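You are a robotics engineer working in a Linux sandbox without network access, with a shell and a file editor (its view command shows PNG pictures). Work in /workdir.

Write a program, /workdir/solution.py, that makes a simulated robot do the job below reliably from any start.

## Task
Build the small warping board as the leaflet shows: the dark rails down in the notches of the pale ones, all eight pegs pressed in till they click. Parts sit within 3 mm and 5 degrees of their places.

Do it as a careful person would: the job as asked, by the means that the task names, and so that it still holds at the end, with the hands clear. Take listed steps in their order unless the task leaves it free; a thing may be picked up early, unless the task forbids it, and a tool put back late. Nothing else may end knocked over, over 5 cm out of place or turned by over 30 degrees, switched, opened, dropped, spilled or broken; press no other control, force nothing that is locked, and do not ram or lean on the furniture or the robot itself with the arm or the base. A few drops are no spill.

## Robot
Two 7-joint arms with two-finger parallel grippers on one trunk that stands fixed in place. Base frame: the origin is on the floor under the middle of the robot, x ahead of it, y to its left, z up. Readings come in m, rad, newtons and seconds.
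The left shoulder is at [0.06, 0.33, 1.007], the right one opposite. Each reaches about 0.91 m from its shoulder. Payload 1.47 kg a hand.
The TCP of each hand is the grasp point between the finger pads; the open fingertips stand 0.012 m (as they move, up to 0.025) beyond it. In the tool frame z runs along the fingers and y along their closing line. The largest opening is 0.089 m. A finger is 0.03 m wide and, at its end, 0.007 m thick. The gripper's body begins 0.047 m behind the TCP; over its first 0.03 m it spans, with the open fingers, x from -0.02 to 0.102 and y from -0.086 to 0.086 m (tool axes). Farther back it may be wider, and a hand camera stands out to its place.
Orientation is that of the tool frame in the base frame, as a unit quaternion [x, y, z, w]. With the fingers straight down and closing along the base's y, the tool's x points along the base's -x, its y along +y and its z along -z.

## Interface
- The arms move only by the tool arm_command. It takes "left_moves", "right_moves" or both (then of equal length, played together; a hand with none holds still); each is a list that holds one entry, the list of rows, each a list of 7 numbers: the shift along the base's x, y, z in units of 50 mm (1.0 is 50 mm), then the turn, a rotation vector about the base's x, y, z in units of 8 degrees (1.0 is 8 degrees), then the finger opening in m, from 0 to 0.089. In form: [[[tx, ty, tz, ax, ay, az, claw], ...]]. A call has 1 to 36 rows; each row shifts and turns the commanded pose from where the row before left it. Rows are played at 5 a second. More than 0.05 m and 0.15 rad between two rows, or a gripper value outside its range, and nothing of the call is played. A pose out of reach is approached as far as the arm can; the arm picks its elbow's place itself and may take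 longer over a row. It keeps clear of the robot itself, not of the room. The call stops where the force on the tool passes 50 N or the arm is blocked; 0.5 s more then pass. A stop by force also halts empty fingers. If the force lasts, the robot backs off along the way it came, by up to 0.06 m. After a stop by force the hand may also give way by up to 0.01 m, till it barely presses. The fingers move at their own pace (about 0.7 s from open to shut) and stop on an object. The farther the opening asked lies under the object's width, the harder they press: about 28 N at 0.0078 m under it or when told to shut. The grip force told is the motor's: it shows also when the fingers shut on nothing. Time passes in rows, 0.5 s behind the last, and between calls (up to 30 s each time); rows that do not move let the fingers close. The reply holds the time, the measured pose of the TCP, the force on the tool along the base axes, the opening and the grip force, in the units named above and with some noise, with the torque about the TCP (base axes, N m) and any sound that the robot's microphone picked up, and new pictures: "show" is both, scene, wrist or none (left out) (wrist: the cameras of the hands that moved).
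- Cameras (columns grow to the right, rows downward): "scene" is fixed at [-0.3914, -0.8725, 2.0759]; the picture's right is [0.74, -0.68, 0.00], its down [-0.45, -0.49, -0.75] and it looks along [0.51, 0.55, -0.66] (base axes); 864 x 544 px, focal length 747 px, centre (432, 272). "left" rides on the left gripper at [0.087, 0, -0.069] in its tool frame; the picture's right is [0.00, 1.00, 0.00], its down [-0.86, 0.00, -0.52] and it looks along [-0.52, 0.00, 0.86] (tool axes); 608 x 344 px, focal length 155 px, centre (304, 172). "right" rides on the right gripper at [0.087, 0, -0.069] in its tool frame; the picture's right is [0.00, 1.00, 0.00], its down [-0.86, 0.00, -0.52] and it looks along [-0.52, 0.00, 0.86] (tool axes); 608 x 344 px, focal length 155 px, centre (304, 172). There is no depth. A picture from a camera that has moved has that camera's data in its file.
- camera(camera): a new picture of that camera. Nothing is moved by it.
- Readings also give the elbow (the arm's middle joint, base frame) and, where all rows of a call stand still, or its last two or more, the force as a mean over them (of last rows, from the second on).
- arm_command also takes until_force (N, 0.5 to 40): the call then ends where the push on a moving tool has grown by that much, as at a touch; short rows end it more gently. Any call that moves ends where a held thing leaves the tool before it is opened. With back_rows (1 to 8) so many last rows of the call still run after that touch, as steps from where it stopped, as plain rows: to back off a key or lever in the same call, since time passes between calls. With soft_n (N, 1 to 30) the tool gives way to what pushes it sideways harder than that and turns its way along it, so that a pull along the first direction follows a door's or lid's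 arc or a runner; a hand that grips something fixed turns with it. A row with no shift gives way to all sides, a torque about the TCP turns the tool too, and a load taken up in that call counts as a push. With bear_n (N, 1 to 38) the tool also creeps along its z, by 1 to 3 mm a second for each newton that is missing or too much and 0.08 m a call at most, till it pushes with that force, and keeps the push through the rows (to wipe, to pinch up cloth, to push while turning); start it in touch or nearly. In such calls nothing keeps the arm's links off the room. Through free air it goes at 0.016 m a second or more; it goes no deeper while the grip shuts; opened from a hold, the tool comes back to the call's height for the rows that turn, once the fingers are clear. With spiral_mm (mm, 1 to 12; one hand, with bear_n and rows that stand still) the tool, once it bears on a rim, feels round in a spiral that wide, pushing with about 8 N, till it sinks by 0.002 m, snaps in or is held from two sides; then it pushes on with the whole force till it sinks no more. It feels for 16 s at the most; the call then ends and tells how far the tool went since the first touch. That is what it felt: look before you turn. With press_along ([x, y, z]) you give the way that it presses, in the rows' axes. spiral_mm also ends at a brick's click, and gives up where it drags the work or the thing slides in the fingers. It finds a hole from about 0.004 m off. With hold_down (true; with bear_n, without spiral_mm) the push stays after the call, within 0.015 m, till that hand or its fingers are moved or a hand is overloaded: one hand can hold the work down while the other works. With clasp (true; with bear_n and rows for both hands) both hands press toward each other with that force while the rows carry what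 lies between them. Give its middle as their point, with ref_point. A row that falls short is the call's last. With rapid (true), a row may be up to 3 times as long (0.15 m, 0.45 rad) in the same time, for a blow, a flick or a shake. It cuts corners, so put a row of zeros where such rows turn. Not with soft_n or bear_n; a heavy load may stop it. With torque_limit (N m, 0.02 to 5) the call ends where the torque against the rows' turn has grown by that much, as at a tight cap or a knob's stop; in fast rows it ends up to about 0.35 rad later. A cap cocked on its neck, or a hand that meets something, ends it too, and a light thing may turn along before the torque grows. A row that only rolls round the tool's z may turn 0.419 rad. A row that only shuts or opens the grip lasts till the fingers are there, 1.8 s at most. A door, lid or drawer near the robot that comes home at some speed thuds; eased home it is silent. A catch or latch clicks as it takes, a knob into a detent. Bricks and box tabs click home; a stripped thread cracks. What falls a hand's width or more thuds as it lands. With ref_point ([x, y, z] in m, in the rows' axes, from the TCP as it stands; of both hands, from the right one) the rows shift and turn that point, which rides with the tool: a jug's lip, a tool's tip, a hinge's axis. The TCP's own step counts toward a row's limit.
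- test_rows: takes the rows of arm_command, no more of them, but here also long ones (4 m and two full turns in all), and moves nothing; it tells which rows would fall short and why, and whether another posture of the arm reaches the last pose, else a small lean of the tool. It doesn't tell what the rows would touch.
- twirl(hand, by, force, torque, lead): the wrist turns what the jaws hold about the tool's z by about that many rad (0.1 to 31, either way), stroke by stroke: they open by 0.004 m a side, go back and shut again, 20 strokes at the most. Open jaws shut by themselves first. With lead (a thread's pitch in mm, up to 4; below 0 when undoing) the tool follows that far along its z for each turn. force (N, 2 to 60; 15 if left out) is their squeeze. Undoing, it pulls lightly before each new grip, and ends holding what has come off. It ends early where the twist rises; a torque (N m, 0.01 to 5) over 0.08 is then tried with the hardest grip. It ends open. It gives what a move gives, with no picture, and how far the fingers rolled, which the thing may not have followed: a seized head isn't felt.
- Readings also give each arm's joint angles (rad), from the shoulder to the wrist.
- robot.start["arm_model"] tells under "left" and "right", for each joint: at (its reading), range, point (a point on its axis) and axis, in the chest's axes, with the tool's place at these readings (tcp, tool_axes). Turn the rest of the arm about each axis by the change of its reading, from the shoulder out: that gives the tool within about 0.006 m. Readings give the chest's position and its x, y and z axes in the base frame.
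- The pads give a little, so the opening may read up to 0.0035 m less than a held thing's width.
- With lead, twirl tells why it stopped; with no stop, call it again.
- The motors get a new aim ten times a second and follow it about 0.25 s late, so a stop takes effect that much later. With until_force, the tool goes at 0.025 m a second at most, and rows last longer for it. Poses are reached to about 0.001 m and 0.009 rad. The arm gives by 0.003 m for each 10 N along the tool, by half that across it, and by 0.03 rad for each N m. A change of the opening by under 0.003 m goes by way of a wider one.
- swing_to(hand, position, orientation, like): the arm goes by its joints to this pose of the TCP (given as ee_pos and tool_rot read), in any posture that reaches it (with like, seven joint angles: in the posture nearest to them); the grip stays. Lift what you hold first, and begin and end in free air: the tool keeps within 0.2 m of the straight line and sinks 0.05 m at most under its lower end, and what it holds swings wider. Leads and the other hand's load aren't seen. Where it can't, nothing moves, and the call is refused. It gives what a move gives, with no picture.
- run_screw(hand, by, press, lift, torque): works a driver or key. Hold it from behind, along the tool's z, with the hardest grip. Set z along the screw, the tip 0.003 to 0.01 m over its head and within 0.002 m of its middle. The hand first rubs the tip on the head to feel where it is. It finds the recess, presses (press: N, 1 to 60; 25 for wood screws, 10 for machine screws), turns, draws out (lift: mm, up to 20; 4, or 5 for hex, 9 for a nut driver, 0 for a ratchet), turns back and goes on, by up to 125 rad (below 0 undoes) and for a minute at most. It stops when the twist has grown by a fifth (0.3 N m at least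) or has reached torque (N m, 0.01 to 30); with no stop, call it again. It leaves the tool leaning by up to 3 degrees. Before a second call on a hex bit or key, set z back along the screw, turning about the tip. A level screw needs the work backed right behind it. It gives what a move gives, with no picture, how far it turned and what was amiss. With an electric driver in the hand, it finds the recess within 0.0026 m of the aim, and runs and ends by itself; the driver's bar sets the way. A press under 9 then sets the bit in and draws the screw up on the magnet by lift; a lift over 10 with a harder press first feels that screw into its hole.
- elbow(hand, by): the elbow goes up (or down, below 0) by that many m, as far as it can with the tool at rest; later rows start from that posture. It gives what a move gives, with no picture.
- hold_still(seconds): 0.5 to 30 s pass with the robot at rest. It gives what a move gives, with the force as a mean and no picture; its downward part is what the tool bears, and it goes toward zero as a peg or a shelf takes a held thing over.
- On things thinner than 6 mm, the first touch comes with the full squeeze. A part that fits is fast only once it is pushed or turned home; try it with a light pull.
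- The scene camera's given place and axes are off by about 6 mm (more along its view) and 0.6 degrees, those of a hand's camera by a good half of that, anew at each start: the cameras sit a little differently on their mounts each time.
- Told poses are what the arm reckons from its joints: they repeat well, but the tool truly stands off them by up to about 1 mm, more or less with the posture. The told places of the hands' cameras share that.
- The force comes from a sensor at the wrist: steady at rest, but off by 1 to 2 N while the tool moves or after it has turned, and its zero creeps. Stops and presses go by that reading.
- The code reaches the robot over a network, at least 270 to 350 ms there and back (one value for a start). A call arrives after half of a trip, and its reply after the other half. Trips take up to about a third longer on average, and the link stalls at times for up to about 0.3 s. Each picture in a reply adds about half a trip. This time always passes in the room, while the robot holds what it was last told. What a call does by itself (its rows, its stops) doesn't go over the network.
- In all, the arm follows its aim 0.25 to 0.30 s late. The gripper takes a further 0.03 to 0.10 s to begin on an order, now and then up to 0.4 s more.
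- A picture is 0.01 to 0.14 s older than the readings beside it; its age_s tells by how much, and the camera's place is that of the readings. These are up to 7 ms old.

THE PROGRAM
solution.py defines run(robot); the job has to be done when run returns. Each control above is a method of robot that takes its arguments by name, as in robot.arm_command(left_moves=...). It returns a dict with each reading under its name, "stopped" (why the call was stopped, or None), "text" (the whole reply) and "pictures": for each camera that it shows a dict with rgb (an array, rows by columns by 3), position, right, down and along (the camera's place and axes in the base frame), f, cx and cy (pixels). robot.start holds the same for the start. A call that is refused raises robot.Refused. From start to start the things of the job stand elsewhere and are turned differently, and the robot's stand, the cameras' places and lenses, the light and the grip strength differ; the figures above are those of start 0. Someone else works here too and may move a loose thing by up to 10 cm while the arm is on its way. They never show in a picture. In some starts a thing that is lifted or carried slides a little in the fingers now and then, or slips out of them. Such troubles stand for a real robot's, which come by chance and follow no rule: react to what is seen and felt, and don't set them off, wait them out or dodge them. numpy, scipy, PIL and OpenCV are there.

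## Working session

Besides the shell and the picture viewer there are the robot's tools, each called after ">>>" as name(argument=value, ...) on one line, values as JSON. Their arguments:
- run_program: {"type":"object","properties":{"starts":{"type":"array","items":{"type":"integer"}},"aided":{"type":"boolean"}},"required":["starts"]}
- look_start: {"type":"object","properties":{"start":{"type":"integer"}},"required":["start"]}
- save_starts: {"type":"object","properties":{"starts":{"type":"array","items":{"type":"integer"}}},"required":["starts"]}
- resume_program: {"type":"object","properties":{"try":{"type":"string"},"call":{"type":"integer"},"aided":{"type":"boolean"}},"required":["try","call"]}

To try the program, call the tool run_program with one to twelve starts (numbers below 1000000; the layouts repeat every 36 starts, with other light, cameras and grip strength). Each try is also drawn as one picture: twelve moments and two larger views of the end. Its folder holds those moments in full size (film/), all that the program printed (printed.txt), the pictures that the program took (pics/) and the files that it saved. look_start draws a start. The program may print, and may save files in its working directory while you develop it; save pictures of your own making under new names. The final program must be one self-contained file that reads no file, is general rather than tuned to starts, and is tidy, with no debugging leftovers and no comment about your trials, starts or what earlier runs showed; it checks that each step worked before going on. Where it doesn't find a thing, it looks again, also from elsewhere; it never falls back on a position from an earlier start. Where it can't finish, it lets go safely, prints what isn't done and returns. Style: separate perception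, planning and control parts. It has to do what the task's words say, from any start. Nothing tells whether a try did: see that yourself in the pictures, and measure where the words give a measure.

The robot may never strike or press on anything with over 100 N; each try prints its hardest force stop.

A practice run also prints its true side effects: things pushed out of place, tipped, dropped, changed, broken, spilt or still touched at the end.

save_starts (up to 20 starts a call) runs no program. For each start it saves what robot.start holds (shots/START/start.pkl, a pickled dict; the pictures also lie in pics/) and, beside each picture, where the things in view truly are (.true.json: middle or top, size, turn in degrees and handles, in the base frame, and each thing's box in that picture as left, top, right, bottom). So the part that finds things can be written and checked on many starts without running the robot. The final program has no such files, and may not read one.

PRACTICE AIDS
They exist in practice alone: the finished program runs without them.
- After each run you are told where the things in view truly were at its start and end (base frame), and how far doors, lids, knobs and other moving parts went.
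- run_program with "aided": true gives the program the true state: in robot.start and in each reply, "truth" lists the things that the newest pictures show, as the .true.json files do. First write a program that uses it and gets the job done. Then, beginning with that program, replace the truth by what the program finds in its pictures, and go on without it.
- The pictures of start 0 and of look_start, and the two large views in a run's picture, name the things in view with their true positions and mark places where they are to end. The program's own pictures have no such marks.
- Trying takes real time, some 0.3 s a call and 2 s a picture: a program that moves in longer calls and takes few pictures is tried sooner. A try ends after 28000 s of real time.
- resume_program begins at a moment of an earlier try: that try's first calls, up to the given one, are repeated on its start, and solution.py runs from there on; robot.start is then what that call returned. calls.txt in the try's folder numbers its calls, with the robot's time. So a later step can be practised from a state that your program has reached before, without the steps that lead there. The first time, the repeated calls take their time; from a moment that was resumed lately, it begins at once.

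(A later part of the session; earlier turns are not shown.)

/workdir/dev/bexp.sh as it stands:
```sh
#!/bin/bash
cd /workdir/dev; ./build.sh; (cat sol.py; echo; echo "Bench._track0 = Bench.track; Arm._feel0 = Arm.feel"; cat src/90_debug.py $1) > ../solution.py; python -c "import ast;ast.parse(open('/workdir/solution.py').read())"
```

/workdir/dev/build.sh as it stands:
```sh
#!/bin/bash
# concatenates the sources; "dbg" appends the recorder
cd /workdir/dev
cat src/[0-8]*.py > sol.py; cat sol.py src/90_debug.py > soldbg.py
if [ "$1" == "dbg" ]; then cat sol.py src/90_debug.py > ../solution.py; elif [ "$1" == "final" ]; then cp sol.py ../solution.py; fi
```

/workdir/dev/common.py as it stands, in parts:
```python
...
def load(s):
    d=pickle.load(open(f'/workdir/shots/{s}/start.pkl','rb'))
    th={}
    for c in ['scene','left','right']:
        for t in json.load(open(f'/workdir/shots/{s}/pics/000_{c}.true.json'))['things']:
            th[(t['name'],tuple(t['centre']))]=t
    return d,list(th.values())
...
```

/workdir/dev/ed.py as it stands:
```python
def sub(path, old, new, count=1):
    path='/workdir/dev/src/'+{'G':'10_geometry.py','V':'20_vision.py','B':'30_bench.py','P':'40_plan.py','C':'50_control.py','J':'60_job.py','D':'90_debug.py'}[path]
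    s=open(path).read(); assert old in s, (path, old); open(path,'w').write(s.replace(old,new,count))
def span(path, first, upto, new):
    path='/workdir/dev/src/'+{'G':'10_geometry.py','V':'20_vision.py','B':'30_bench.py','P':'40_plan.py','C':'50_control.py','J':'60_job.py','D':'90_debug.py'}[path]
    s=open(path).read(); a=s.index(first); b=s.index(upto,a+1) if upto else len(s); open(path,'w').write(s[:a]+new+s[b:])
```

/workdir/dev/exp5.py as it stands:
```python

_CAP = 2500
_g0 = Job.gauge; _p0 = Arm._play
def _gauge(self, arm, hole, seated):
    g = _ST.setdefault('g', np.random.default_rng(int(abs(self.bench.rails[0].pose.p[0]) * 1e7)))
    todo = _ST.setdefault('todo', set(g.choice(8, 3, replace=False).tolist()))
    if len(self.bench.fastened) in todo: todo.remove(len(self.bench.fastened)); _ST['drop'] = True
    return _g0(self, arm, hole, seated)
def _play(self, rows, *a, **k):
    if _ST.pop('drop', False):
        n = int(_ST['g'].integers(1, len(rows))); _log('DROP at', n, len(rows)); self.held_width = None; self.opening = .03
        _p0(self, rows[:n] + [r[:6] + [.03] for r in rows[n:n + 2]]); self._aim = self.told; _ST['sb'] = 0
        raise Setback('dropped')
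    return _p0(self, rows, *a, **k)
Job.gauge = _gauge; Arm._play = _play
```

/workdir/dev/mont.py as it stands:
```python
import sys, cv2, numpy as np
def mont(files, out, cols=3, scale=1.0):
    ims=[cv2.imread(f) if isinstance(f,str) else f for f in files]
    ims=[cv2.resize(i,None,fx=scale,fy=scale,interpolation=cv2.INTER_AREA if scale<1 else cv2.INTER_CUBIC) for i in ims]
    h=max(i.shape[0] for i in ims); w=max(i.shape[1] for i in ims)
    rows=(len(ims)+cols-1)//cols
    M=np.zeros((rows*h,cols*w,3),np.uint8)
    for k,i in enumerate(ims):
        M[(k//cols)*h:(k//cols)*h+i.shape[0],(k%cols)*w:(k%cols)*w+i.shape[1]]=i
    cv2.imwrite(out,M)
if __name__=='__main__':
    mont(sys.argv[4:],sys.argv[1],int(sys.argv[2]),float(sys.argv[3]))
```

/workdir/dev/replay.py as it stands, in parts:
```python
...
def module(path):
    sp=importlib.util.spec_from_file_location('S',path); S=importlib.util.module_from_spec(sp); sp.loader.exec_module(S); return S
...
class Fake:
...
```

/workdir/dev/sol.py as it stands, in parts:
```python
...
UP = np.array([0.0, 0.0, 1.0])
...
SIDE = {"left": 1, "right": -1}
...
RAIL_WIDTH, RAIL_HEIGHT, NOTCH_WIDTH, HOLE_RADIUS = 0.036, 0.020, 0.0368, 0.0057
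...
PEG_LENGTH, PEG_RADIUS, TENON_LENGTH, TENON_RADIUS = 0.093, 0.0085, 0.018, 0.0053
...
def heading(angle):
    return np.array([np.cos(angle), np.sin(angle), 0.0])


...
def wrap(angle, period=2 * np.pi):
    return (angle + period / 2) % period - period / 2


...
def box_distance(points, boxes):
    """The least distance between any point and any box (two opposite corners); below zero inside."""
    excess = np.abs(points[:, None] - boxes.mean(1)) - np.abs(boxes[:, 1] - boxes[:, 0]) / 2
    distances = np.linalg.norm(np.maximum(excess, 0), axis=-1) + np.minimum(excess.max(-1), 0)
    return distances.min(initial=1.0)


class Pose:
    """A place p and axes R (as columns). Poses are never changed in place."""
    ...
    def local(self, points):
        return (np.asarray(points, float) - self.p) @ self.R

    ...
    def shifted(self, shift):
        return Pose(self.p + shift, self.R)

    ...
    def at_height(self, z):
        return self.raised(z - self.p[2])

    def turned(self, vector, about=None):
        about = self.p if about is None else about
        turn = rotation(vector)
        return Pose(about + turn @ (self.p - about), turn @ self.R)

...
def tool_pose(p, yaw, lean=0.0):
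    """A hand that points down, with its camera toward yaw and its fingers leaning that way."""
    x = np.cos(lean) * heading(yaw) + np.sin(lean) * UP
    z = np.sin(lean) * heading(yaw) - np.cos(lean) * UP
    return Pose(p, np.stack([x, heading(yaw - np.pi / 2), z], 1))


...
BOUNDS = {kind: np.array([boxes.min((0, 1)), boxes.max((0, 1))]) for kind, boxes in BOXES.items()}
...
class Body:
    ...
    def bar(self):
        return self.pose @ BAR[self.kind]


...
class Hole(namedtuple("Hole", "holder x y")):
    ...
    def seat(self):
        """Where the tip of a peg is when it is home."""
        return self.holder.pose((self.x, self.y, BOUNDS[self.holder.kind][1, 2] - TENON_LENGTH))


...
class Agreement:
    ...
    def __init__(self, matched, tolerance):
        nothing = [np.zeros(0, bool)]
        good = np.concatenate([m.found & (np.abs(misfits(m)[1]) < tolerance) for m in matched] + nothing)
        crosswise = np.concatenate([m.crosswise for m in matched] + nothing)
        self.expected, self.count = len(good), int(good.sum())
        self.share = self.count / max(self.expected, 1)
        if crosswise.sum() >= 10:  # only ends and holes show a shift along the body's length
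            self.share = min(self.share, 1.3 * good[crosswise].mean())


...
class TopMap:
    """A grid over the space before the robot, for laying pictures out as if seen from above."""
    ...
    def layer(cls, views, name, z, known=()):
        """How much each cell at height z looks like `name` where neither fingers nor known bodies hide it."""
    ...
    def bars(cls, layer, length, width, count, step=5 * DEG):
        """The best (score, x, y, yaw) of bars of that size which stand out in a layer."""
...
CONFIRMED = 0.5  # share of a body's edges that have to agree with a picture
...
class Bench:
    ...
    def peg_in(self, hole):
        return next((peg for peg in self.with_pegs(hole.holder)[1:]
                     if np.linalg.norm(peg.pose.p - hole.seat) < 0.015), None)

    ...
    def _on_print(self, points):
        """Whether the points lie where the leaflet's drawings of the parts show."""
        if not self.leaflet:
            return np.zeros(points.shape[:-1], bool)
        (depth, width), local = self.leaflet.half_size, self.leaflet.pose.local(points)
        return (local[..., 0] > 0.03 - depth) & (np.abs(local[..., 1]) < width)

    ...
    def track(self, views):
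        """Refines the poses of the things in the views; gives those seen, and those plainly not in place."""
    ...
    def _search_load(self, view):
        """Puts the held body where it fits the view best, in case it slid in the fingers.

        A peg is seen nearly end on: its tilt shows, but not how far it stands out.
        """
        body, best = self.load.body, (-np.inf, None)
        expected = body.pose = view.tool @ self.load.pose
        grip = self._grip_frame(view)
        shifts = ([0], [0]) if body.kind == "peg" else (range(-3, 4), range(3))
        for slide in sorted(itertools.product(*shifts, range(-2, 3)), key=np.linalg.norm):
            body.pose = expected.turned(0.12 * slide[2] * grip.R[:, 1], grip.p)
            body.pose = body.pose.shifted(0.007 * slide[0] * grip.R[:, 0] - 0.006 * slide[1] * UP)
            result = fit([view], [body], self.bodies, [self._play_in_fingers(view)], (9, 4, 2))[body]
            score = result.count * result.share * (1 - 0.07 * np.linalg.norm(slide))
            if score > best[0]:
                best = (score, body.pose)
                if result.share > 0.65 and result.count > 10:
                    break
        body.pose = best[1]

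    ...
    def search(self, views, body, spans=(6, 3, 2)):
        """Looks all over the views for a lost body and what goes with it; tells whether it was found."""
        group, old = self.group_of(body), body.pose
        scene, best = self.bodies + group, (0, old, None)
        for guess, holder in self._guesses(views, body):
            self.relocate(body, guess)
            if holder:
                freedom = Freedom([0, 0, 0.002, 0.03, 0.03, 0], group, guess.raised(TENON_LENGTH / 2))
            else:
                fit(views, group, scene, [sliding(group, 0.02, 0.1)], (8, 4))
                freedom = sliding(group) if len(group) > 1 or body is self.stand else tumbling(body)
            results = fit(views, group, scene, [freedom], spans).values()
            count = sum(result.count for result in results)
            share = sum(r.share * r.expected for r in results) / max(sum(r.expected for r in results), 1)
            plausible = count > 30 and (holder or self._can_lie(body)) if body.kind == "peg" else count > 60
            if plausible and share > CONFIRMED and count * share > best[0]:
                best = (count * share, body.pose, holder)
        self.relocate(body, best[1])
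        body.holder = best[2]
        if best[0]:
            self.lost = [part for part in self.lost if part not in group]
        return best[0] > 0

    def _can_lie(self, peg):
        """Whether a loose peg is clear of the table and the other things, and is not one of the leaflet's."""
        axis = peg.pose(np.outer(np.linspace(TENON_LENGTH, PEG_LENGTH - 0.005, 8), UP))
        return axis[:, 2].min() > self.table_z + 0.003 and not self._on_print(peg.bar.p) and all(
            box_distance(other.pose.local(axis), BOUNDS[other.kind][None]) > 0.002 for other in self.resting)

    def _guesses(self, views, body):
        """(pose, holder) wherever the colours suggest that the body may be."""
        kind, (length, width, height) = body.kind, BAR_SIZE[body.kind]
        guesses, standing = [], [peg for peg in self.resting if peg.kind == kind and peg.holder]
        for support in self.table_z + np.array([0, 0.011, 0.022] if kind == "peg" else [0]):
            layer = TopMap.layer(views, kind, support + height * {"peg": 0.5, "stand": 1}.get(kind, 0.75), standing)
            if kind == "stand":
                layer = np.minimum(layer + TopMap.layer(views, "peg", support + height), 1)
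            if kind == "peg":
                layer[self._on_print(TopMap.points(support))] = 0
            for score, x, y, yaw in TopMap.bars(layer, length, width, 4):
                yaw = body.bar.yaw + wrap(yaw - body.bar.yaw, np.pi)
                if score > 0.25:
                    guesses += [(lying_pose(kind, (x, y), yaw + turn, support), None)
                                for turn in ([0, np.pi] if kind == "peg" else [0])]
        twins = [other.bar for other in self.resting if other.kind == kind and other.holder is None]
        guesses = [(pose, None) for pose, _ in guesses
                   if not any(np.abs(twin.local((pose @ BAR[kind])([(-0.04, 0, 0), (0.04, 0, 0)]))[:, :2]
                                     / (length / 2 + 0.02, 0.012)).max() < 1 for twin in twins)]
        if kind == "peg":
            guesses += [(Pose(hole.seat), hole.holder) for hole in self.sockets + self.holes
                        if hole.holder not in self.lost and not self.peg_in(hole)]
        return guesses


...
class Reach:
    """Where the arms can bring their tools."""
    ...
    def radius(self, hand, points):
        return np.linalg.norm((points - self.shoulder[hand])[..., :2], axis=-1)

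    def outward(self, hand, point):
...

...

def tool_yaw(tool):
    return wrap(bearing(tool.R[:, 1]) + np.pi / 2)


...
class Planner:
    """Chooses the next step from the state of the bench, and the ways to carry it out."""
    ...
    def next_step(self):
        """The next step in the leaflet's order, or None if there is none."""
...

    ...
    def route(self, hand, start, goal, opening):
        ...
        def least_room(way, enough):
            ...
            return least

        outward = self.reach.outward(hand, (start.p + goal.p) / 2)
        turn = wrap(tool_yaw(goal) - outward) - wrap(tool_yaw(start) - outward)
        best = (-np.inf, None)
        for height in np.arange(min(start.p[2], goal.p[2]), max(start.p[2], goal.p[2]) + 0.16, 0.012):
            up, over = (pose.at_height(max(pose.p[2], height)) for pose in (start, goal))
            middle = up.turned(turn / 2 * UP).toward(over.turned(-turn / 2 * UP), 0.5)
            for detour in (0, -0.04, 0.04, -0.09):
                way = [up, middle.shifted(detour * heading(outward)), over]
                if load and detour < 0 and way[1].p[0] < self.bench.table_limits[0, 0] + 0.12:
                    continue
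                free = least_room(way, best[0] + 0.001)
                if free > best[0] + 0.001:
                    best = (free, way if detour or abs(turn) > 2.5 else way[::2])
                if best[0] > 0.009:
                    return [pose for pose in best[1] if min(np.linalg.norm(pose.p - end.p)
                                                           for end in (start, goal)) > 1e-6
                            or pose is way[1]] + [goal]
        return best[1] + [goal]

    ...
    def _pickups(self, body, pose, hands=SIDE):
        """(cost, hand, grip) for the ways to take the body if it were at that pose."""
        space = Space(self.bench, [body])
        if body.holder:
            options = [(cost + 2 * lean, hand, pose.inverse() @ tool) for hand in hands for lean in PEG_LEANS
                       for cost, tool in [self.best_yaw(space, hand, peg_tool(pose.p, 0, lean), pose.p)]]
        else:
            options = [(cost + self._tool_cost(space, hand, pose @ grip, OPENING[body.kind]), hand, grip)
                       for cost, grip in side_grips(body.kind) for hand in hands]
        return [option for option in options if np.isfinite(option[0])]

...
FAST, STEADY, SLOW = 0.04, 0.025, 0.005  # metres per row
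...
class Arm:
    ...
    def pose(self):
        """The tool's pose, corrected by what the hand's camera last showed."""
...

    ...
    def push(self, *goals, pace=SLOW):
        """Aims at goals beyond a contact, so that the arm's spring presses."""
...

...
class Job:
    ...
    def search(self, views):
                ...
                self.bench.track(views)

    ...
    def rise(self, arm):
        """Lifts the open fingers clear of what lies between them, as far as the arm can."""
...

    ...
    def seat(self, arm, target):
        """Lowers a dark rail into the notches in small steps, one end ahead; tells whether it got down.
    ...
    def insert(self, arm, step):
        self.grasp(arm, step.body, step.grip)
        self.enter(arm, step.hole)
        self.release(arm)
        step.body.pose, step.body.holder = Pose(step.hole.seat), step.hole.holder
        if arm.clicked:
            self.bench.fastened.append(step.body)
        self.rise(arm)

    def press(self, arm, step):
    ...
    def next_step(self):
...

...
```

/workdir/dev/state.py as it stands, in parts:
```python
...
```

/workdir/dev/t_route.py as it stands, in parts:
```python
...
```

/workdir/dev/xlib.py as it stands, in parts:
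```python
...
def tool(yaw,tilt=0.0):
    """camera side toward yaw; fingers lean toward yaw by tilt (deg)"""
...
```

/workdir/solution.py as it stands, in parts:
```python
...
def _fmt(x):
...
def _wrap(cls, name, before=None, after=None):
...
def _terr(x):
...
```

View /workdir/dev/a.png

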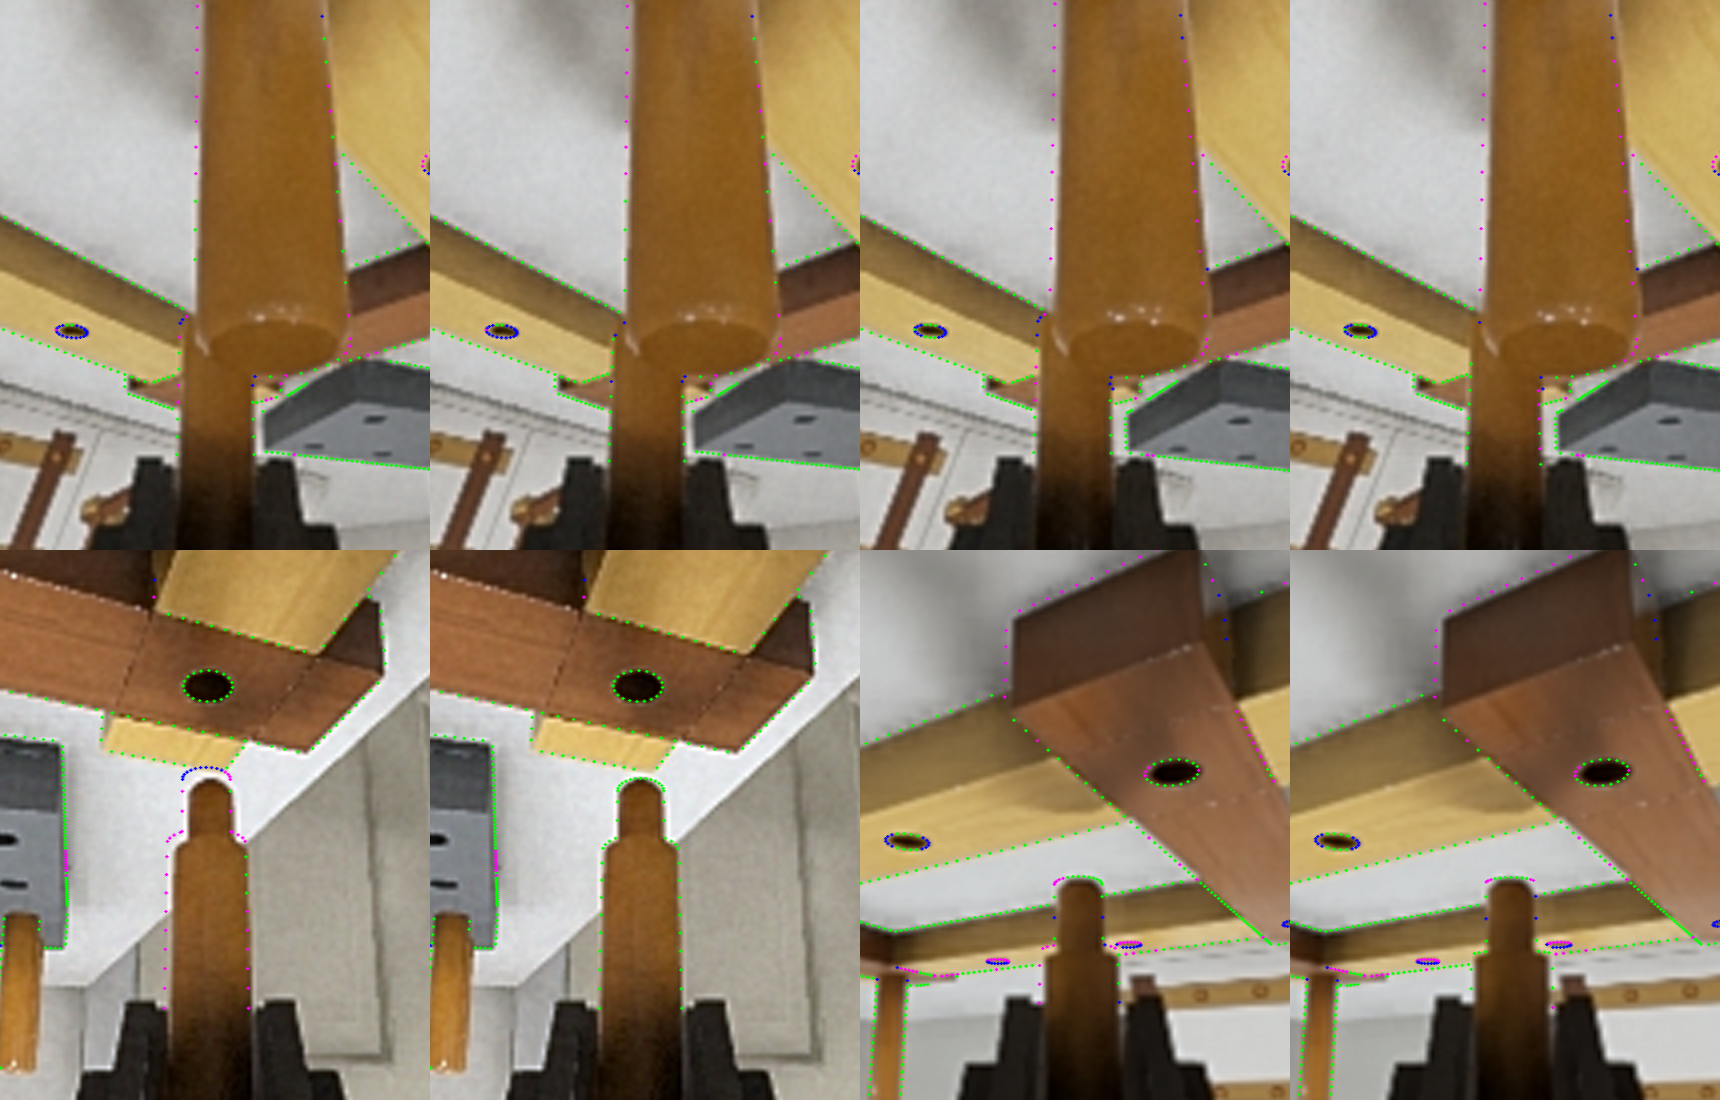

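```bash
cd /workdir/dev; export OMP_NUM_THREADS=1; cp -r src src_b; cat > e1.py <<'E'
from ed import *
span('B','    def _can_lie(self, peg):','    def _guesses(self, views, body):','''    def _can_rest(self, peg):
        """Whether a loose peg is borne by the table or a thing, sinks into neither, and is no drawing."""
        axis = peg.pose(np.outer(np.linspace(TENON_LENGTH, PEG_LENGTH - 0.005, 8), UP))
        gap = min([box_distance(other.pose.local(axis), BOUNDS[other.kind][None]) for other in self.resting]
                  + [axis[:, 2].min() - self.table_z - 0.001])
        return 0.002 < gap < 0.013 + 0.01 * abs(peg.pose.R[2, 2]) and not self._on_print(peg.bar.p)

''')
sub('B','self._can_lie(body)','self._can_rest(body)')
sub('B','''            if plausible and share > CONFIRMED and count * share > best[0]:
                best = (count * share, body.pose, holder)
''','''            score = count * share * (1.2 if holder else 1)
            if plausible and share > CONFIRMED and score > best[0]:
                best = (score, body.pose, holder)
''')
sub('B','''        if kind == "peg":
            guesses += [(Pose(hole.seat), hole.holder) for hole in self.sockets + self.holes
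                        if hole.holder not in self.lost and not self.peg_in(hole)]
        return guesses
''','''        return guesses + (self._upright_guesses(views, standing) if kind == "peg" else [])

    def _upright_guesses(self, views, known):
        """(pose, holder) for a peg in any empty hole, or on its tip where its colour shows at all heights."""
        column = np.min([TopMap.layer(views, "peg", self.table_z + z, known) for z in (0.05, 0.07, 0.09)], 0)
        spots = [(x, y) for score, x, y, _ in TopMap.bars(column, 0.015, 0.015, 2, np.pi) if score > 0.25]
        return [(Pose((*spot, self.table_z + z)), None) for spot in spots for z in (0, RAIL_HEIGHT)] + [
            (Pose(hole.seat), hole.holder) for hole in self.sockets + self.holes
            if hole.holder not in self.lost and not self.peg_in(hole)]
''')
sub('V','''        self.share = self.count / max(self.expected, 1)
        if crosswise.sum() >= 10:''','''        self.share, self.ends = self.count / max(self.expected, 1), crosswise.sum()
        if self.ends >= 10:''')
sub('B','''        A peg is seen nearly end on: its tilt shows, but not how far it stands out.
''','''        A peg's end shows how it tilts, but not how far it stands out.
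''')
sub('B','''                if result.share > 0.65 and result.count > 10:
''','''                if (result.share > 0.65 and result.count > 10) or (body.kind == "peg" and result.ends < 4):
''')
sub('P','''        if body.holder:
            options = [(cost + 2 * lean''','''        if body.kind == "peg" and pose.R[2, 2] > 0.98:
            options = [(cost + 2 * lean''')
sub('J','''            self.bench.fastened.append(step.body)
        self.rise(arm)
''','''            self.bench.fastened.append(step.body)
        arm.push(arm.pose.at_height(step.hole.seat[2] + PEG_LENGTH + 0.045), pace=STEADY)
''')
sub('P','''            for detour in (0, -0.04, 0.04, -0.09):
                way = [up, middle.shifted(detour * heading(outward)), over]
                if load and detour < 0 and way[1].p[0] < self.bench.table_limits[0, 0] + 0.12:
                    continue
                free = least_room(way, best[0] + 0.001)
                if free > best[0] + 0.001:
                    best = (free, way if detour or abs(turn) > 2.5 else way[::2])
''','''            folds = not load and abs(turn) > 0.8 and self.reach.wrist_bend(hand, middle) < 0.6
            if folds:
                middle = tool_pose(middle.p, tool_yaw(middle))
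            for detour in (0, -0.04, 0.04, -0.09):
                way = [up, middle.shifted(detour * heading(outward)), over]
                free = least_room(way, best[0] + 0.001)
                if load and detour < 0:  # what slips out near the table's edge may roll off
                    free = min(free, 0.1 * (way[1].p[0] - self.bench.table_limits[0, 0] - 0.03))
                if free > best[0] + 0.001:
                    best = (free, way if detour or folds or abs(turn) > 2.5 else way[::2])
''')
sub('P','''

def tool_yaw(tool):''','''
    def wrist_bend(self, hand, tool):
        """The least bend of the wrist while the tool turns about the vertical; near zero the wrist folds over."""
        lean = np.arccos(np.clip(-tool.R[2, 2], -1, 1))
        out = self.radius(hand, tool.p) - self.wrist_back * np.sin(lean) - self.wrist_aside * np.cos(lean)
        up = tool.p[2] - self.shoulder[hand][2] + self.wrist_back * np.cos(lean) - self.wrist_aside * np.sin(lean)
        return np.arcsin(min(np.hypot(out, up) / self.length, 1)) + np.arctan2(up, out) - lean


def tool_yaw(tool):''')
E
python e1.py; ./build.sh; cat > z9.py <<'E'
from t_drop import *
import glob
rows=[]
for run in ['024_start8','024_start5','024_start33']:
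    rec=pickle.load(open(f'/workdir/runs/{run}/rec.pkl','rb')); R=Reach(rec[0][2]); last=None
    for n,kw,r in rec:
        for h in SIDE:
            t=Pose(r[h+'_ee_pos'],S.Rotation.from_quat(r[h+'_tool_rot']).as_matrix()); j=r[h+'_joint angles']
            if abs(S.wrap(S.tool_yaw(t)-R.outward(h,t.p)))<.25 and t.R[2,0]>-.01: rows.append((round(R.wrist_bend(h,t),1),round(j[5],1),round(np.degrees(np.arcsin(t.R[2,0]))),round(R.radius(h,t.p),1)))
print(R.wrist_back,R.wrist_aside,R.length); print([tuple(map(float,x)) for x in sorted(set(rows))][::2])
E
python z9.py; python t_route.py | sed 's/\.[0-9]\([] ]\)/\1/g; s/  */ /g' | grep "start25_2[2468][24]\|start25_303\|start28_195\|start28_216"
```

```text
0.24681662999999998 0.07595611335134989 0.6488326688433477
[(-0.3, -0.4, 45.0, 0.7), (0.1, 0.0, 31.0, 0.5), (0.1, 0.0, 32.0, 0.6), (0.1, 0.1, 30.0, 0.6), (0.1, 0.1, 31.0, 0.5), (0.2, 0.1, 25.0, 0.5), (0.2, 0.1, 28.0, 0.6), (0.2, 0.1, 31.0, 0.5), (0.2, 0.1, 35.0, 0.6), (0.3, 0.1, 31.0, 0.6), (0.3, 0.2, 25.0, 0.5), (0.3, 0.2, 28.0, 0.6), (0.3, 0.2, 32.0, 0.6), (0.4, 0.2, 31.0, 0.6), (0.4, 0.3, 15.0, 0.6), (0.4, 0.3, 25.0, 0.7), (0.4, 0.3, 31.0, 0.7), (0.4, 0.5, 35.0, 0.7), (0.5, 0.3, 25.0, 0.7), (0.5, 0.3, 35.0, 0.8), (0.5, 0.4, 17.0, 0.6), (0.5, 0.4, 25.0, 0.7), (0.5, 0.4, 35.0, 0.7), (0.5, 0.4, 36.0, 0.8), (0.6, 0.4, 15.0, 0.6), (0.6, 0.4, 17.0, 0.6), (0.6, 0.4, 25.0, 0.7), (0.6, 0.4, 36.0, 0.8), (0.6, 0.5, 17.0, 0.6), (0.6, 0.5, 27.0, 0.8), (0.7, -1.2, 31.0, 0.4), (0.7, -0.8, 31.0, 0.4), (0.7, 0.5, 17.0, 0.6), (0.7, 0.5, 26.0, 0.8), (0.7, 0.6, 15.0, 0.6), (0.7, 0.6, 17.0, 0.6), (0.7, 0.6, 25.0, 0.7), (0.7, 0.6, 26.0, 0.8), (0.7, 0.6, 30.0, 0.4), (0.7, 0.6, 32.0, 0.4), (0.7, 0.8, 31.0, 0.4), (0.8, 0.6, 16.0, 0.7), (0.8, 0.6, 17.0, 0.7), (0.8, 0.6, 26.0, 0.8), (0.8, 0.7,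 15.0, 0.7), (0.8, 0.7, 26.0, 0.8), (0.9, 0.7, 15.0, 0.6), (0.9, 0.7, 16.0, 0.7), (0.9, 0.8, 1.0, 0.6), (0.9, 0.8, 15.0, 0.6), (0.9, 0.8, 16.0, 0.7), (1.0, 0.8, 0.0, 0.6), (1.0, 0.8, 16.0, 0.7), (1.0, 0.9, 0.0, 0.5), (1.0, 0.9, 1.0, 0.5), (1.0, 0.9, 16.0, 0.7), (1.1, 0.9, 0.0, 0.6), (1.1, 0.9, 15.0, 0.7), (1.1, 0.9, 16.0, 0.7), (1.2, 1.0, 0.0, 0.6), (1.2, 1.0, 15.0, 0.8), (1.2, 1.1, 0.0, 0.7), (1.3, 1.1, 0.0, 0.6), (1.3, 1.2, 0.0, 0.7), (1.4, 1.3, 0.0, 0.3), (1.5, -1.7, 0.0, 0.5), (1.5, 1.3, 0.0, 0.5)]
start25_222 r [697 -19 820. ]y93l30 [601 159. 860]y-63l-45 slack ends 47 11 min -3 hand 28 peg 4 5 z 861 x 77 1.6s
start25_244 r [613 65 843]y1l-13 [701 -20. 828]y95l32 slack ends -8 38 min -8 hand 30 peg 16 4 z 843 x 116 0.1s
start25_264 r [703 -19 818]y96l32 [601 156 860]y-63l-45 slack ends 34 13 min -2 hand 30 peg 7 5 z 861 x 81 1.6s
start25_284 r [706. -17 817]y96l28 [601. 160 860]y-63l-45 slack ends 31 12 min -6 hand 30 peg 8 5 z 861 x 81 1.4s
start25_303 r [706 -19. 818]y97l30 [602. 158 861. ]y-63l-45 slack ends 30 11 min -5 hand 30 peg 8 5 z 861 x 82 1.5s
start28_195 r [632 152 819]y93l51 [611 111 849]y-66l-45 slack ends 60 35 min 5 hand 3 peg 9 5 z 850 x 96 1.4s
start28_216 r [635 153 817]y93l51 [611 113 849]y-66l-45 slack ends 57 33 min 3 hand 3 peg 9 5 z 849 x 97 1.3s
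```

```bash
cd /workdir/dev; export OMP_NUM_THREADS=1; cat > e1.py <<'E'
from ed import *
sub('P','''            folds = not load and abs(turn) > 0.8 and self.reach.wrist_bend(hand, middle) < 0.6
            if folds:
                middle = tool_pose(middle.p, tool_yaw(middle))
''','''            bend = self.reach.wrist_bend(hand, middle)
            if folds := not load and abs(turn) > 1.5 and bend < 0.35:
                middle = middle.turned(0.6 * (bend - 0.6) * middle.R[:, 1])
''')
E
python e1.py; ./build.sh; python - <<'E'
import sys; sys.path.insert(0,'.')
import sol as S
t=S.tool_pose((0,0,0),.3,.6); print(t.turned(-.2*t.R[:,1]).R[2,0], S.np.sin(.4))
E
cat > z3.py <<'E'
# runs the current search on the views of a recorded one
from state import *
import sol as N
run,call=sys.argv[1],int(sys.argv[2])
folder='/workdir/runs/'+run; S=module(folder+'/solution.py'); rec=pickle.load(open(folder+'/rec.pkl','rb')); F=Fake(rec,call); done=[]
def before(b,views,body,**k):
    if F.i!=call or done: return
    done.append(1); c=b.__class__; b.__class__=N.Bench
    print(run,call,b.search(views,body),S._fmt(body),body.holder and body.holder.kind,S._terr(body)); b.track(views); print('  ',S._fmt(body),S._terr(body), S._fmt(N.Planner(b,N.Reach(rec[0][2])).next_step())[:60]); b.__class__=c
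S._wrap(S.Bench,'search',before)
try: S.run(F)
except End: pass
E
grep -n "search" ../runs/024_start13/log.txt | tail -4 | cut -c1-150; (python z3.py 024_start0 181 & python z3.py 024_start0 203; wait) 2>&1 | grep -v "Taking\|Not done"
```

```text
0.3894183423086506 0.3894183423086505
5:[12 27.9] search 0.6s True dark[ 660.9 -303.6  755.7]y-3.3 in None err [0.9 0.4 5.7]
18:[29 82.9] search 2.2s True stand[614.8 312.9 752.6]y-83.2 in None err [-0.2 -1.1  0.6]
141:[181 395.0] search 3.1s True peg[633.4 183.9 748.6]ax[-2.2 -9.8  0. ] in None err [0.1 0.6 0.8]
181:[232 506.9] search 2.2s True peg[854.6 264.1 758.8]ax[-0.5 -9.9  1. ] in None err [204.1 -74.1 -29.7]
024_start0 181 True peg[629.4 -13.7 758.3]ax[-0. -0. 10.] None [ 0.3  0.2 -1.2]
   peg[629.4 -13.6 758.2]ax[-0. -0. 10.] [ 0.2  0.3 -1.3] Insert(peg[629.4 -13.6 758.2]ax[-0. -0. 10.] right <sol.Pose
024_start0 203 True peg[628.2 -13.2 760. ]ax[ 0.  -0.1 10. ] None [-0.6  0.3  0.5]
   peg[628.2 -13.1 760. ]ax[ 0.  -0.1 10. ] [-0.6  0.3  0.5] Insert(peg[628.2 -13.1 760. ]ax[ 0.  -0.1 10. ] left <sol.Po
```

```bash
cd /workdir/dev; export OMP_NUM_THREADS=1; python z3.py 024_start13 232 2>&1 | grep -v "Taking\|Not done"; ./bexp.sh exp5.py; cat drop2.sh; cat bad.txt; ls bad
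```

```text
024_start13 232 True peg[ 694.5 -165.6  758.2]ax[-0.   0.1 10. ] None [ 0.4 -1.3 -1.3]
   peg[ 694.5 -165.6  758.1]ax[-0.   0.1 10. ] [ 0.5 -1.3 -1.4] Insert(peg[ 694.5 -165.6  758.1]ax[-0.   0.1 10. ] right <so
#!/bin/bash
export OMP_NUM_THREADS=1; ./build.sh; rm -rf bad; mkdir bad; python t_drop.py l $(sed -n 1~2p bad.txt) > d0.txt & python t_drop.py l $(sed -n 2~2p bad.txt) > d1.txt; wait
cat d0.txt d1.txt | sort -n; python mont.py a.png 5 0.64 bad/*.png
12
26
39
62
71
74
86
92
93
106
109
130
131
139
140
145
146
149
151
155
156
161
162
166
175
177
189
197
216
222
227
238
239
242
245
252
261
262
272
273
274
280
288
298
026.png
092.png
093.png
130.png
139.png
149.png
161.png
166.png
197.png
238.png
245.png
252.png
262.png
298.png
```

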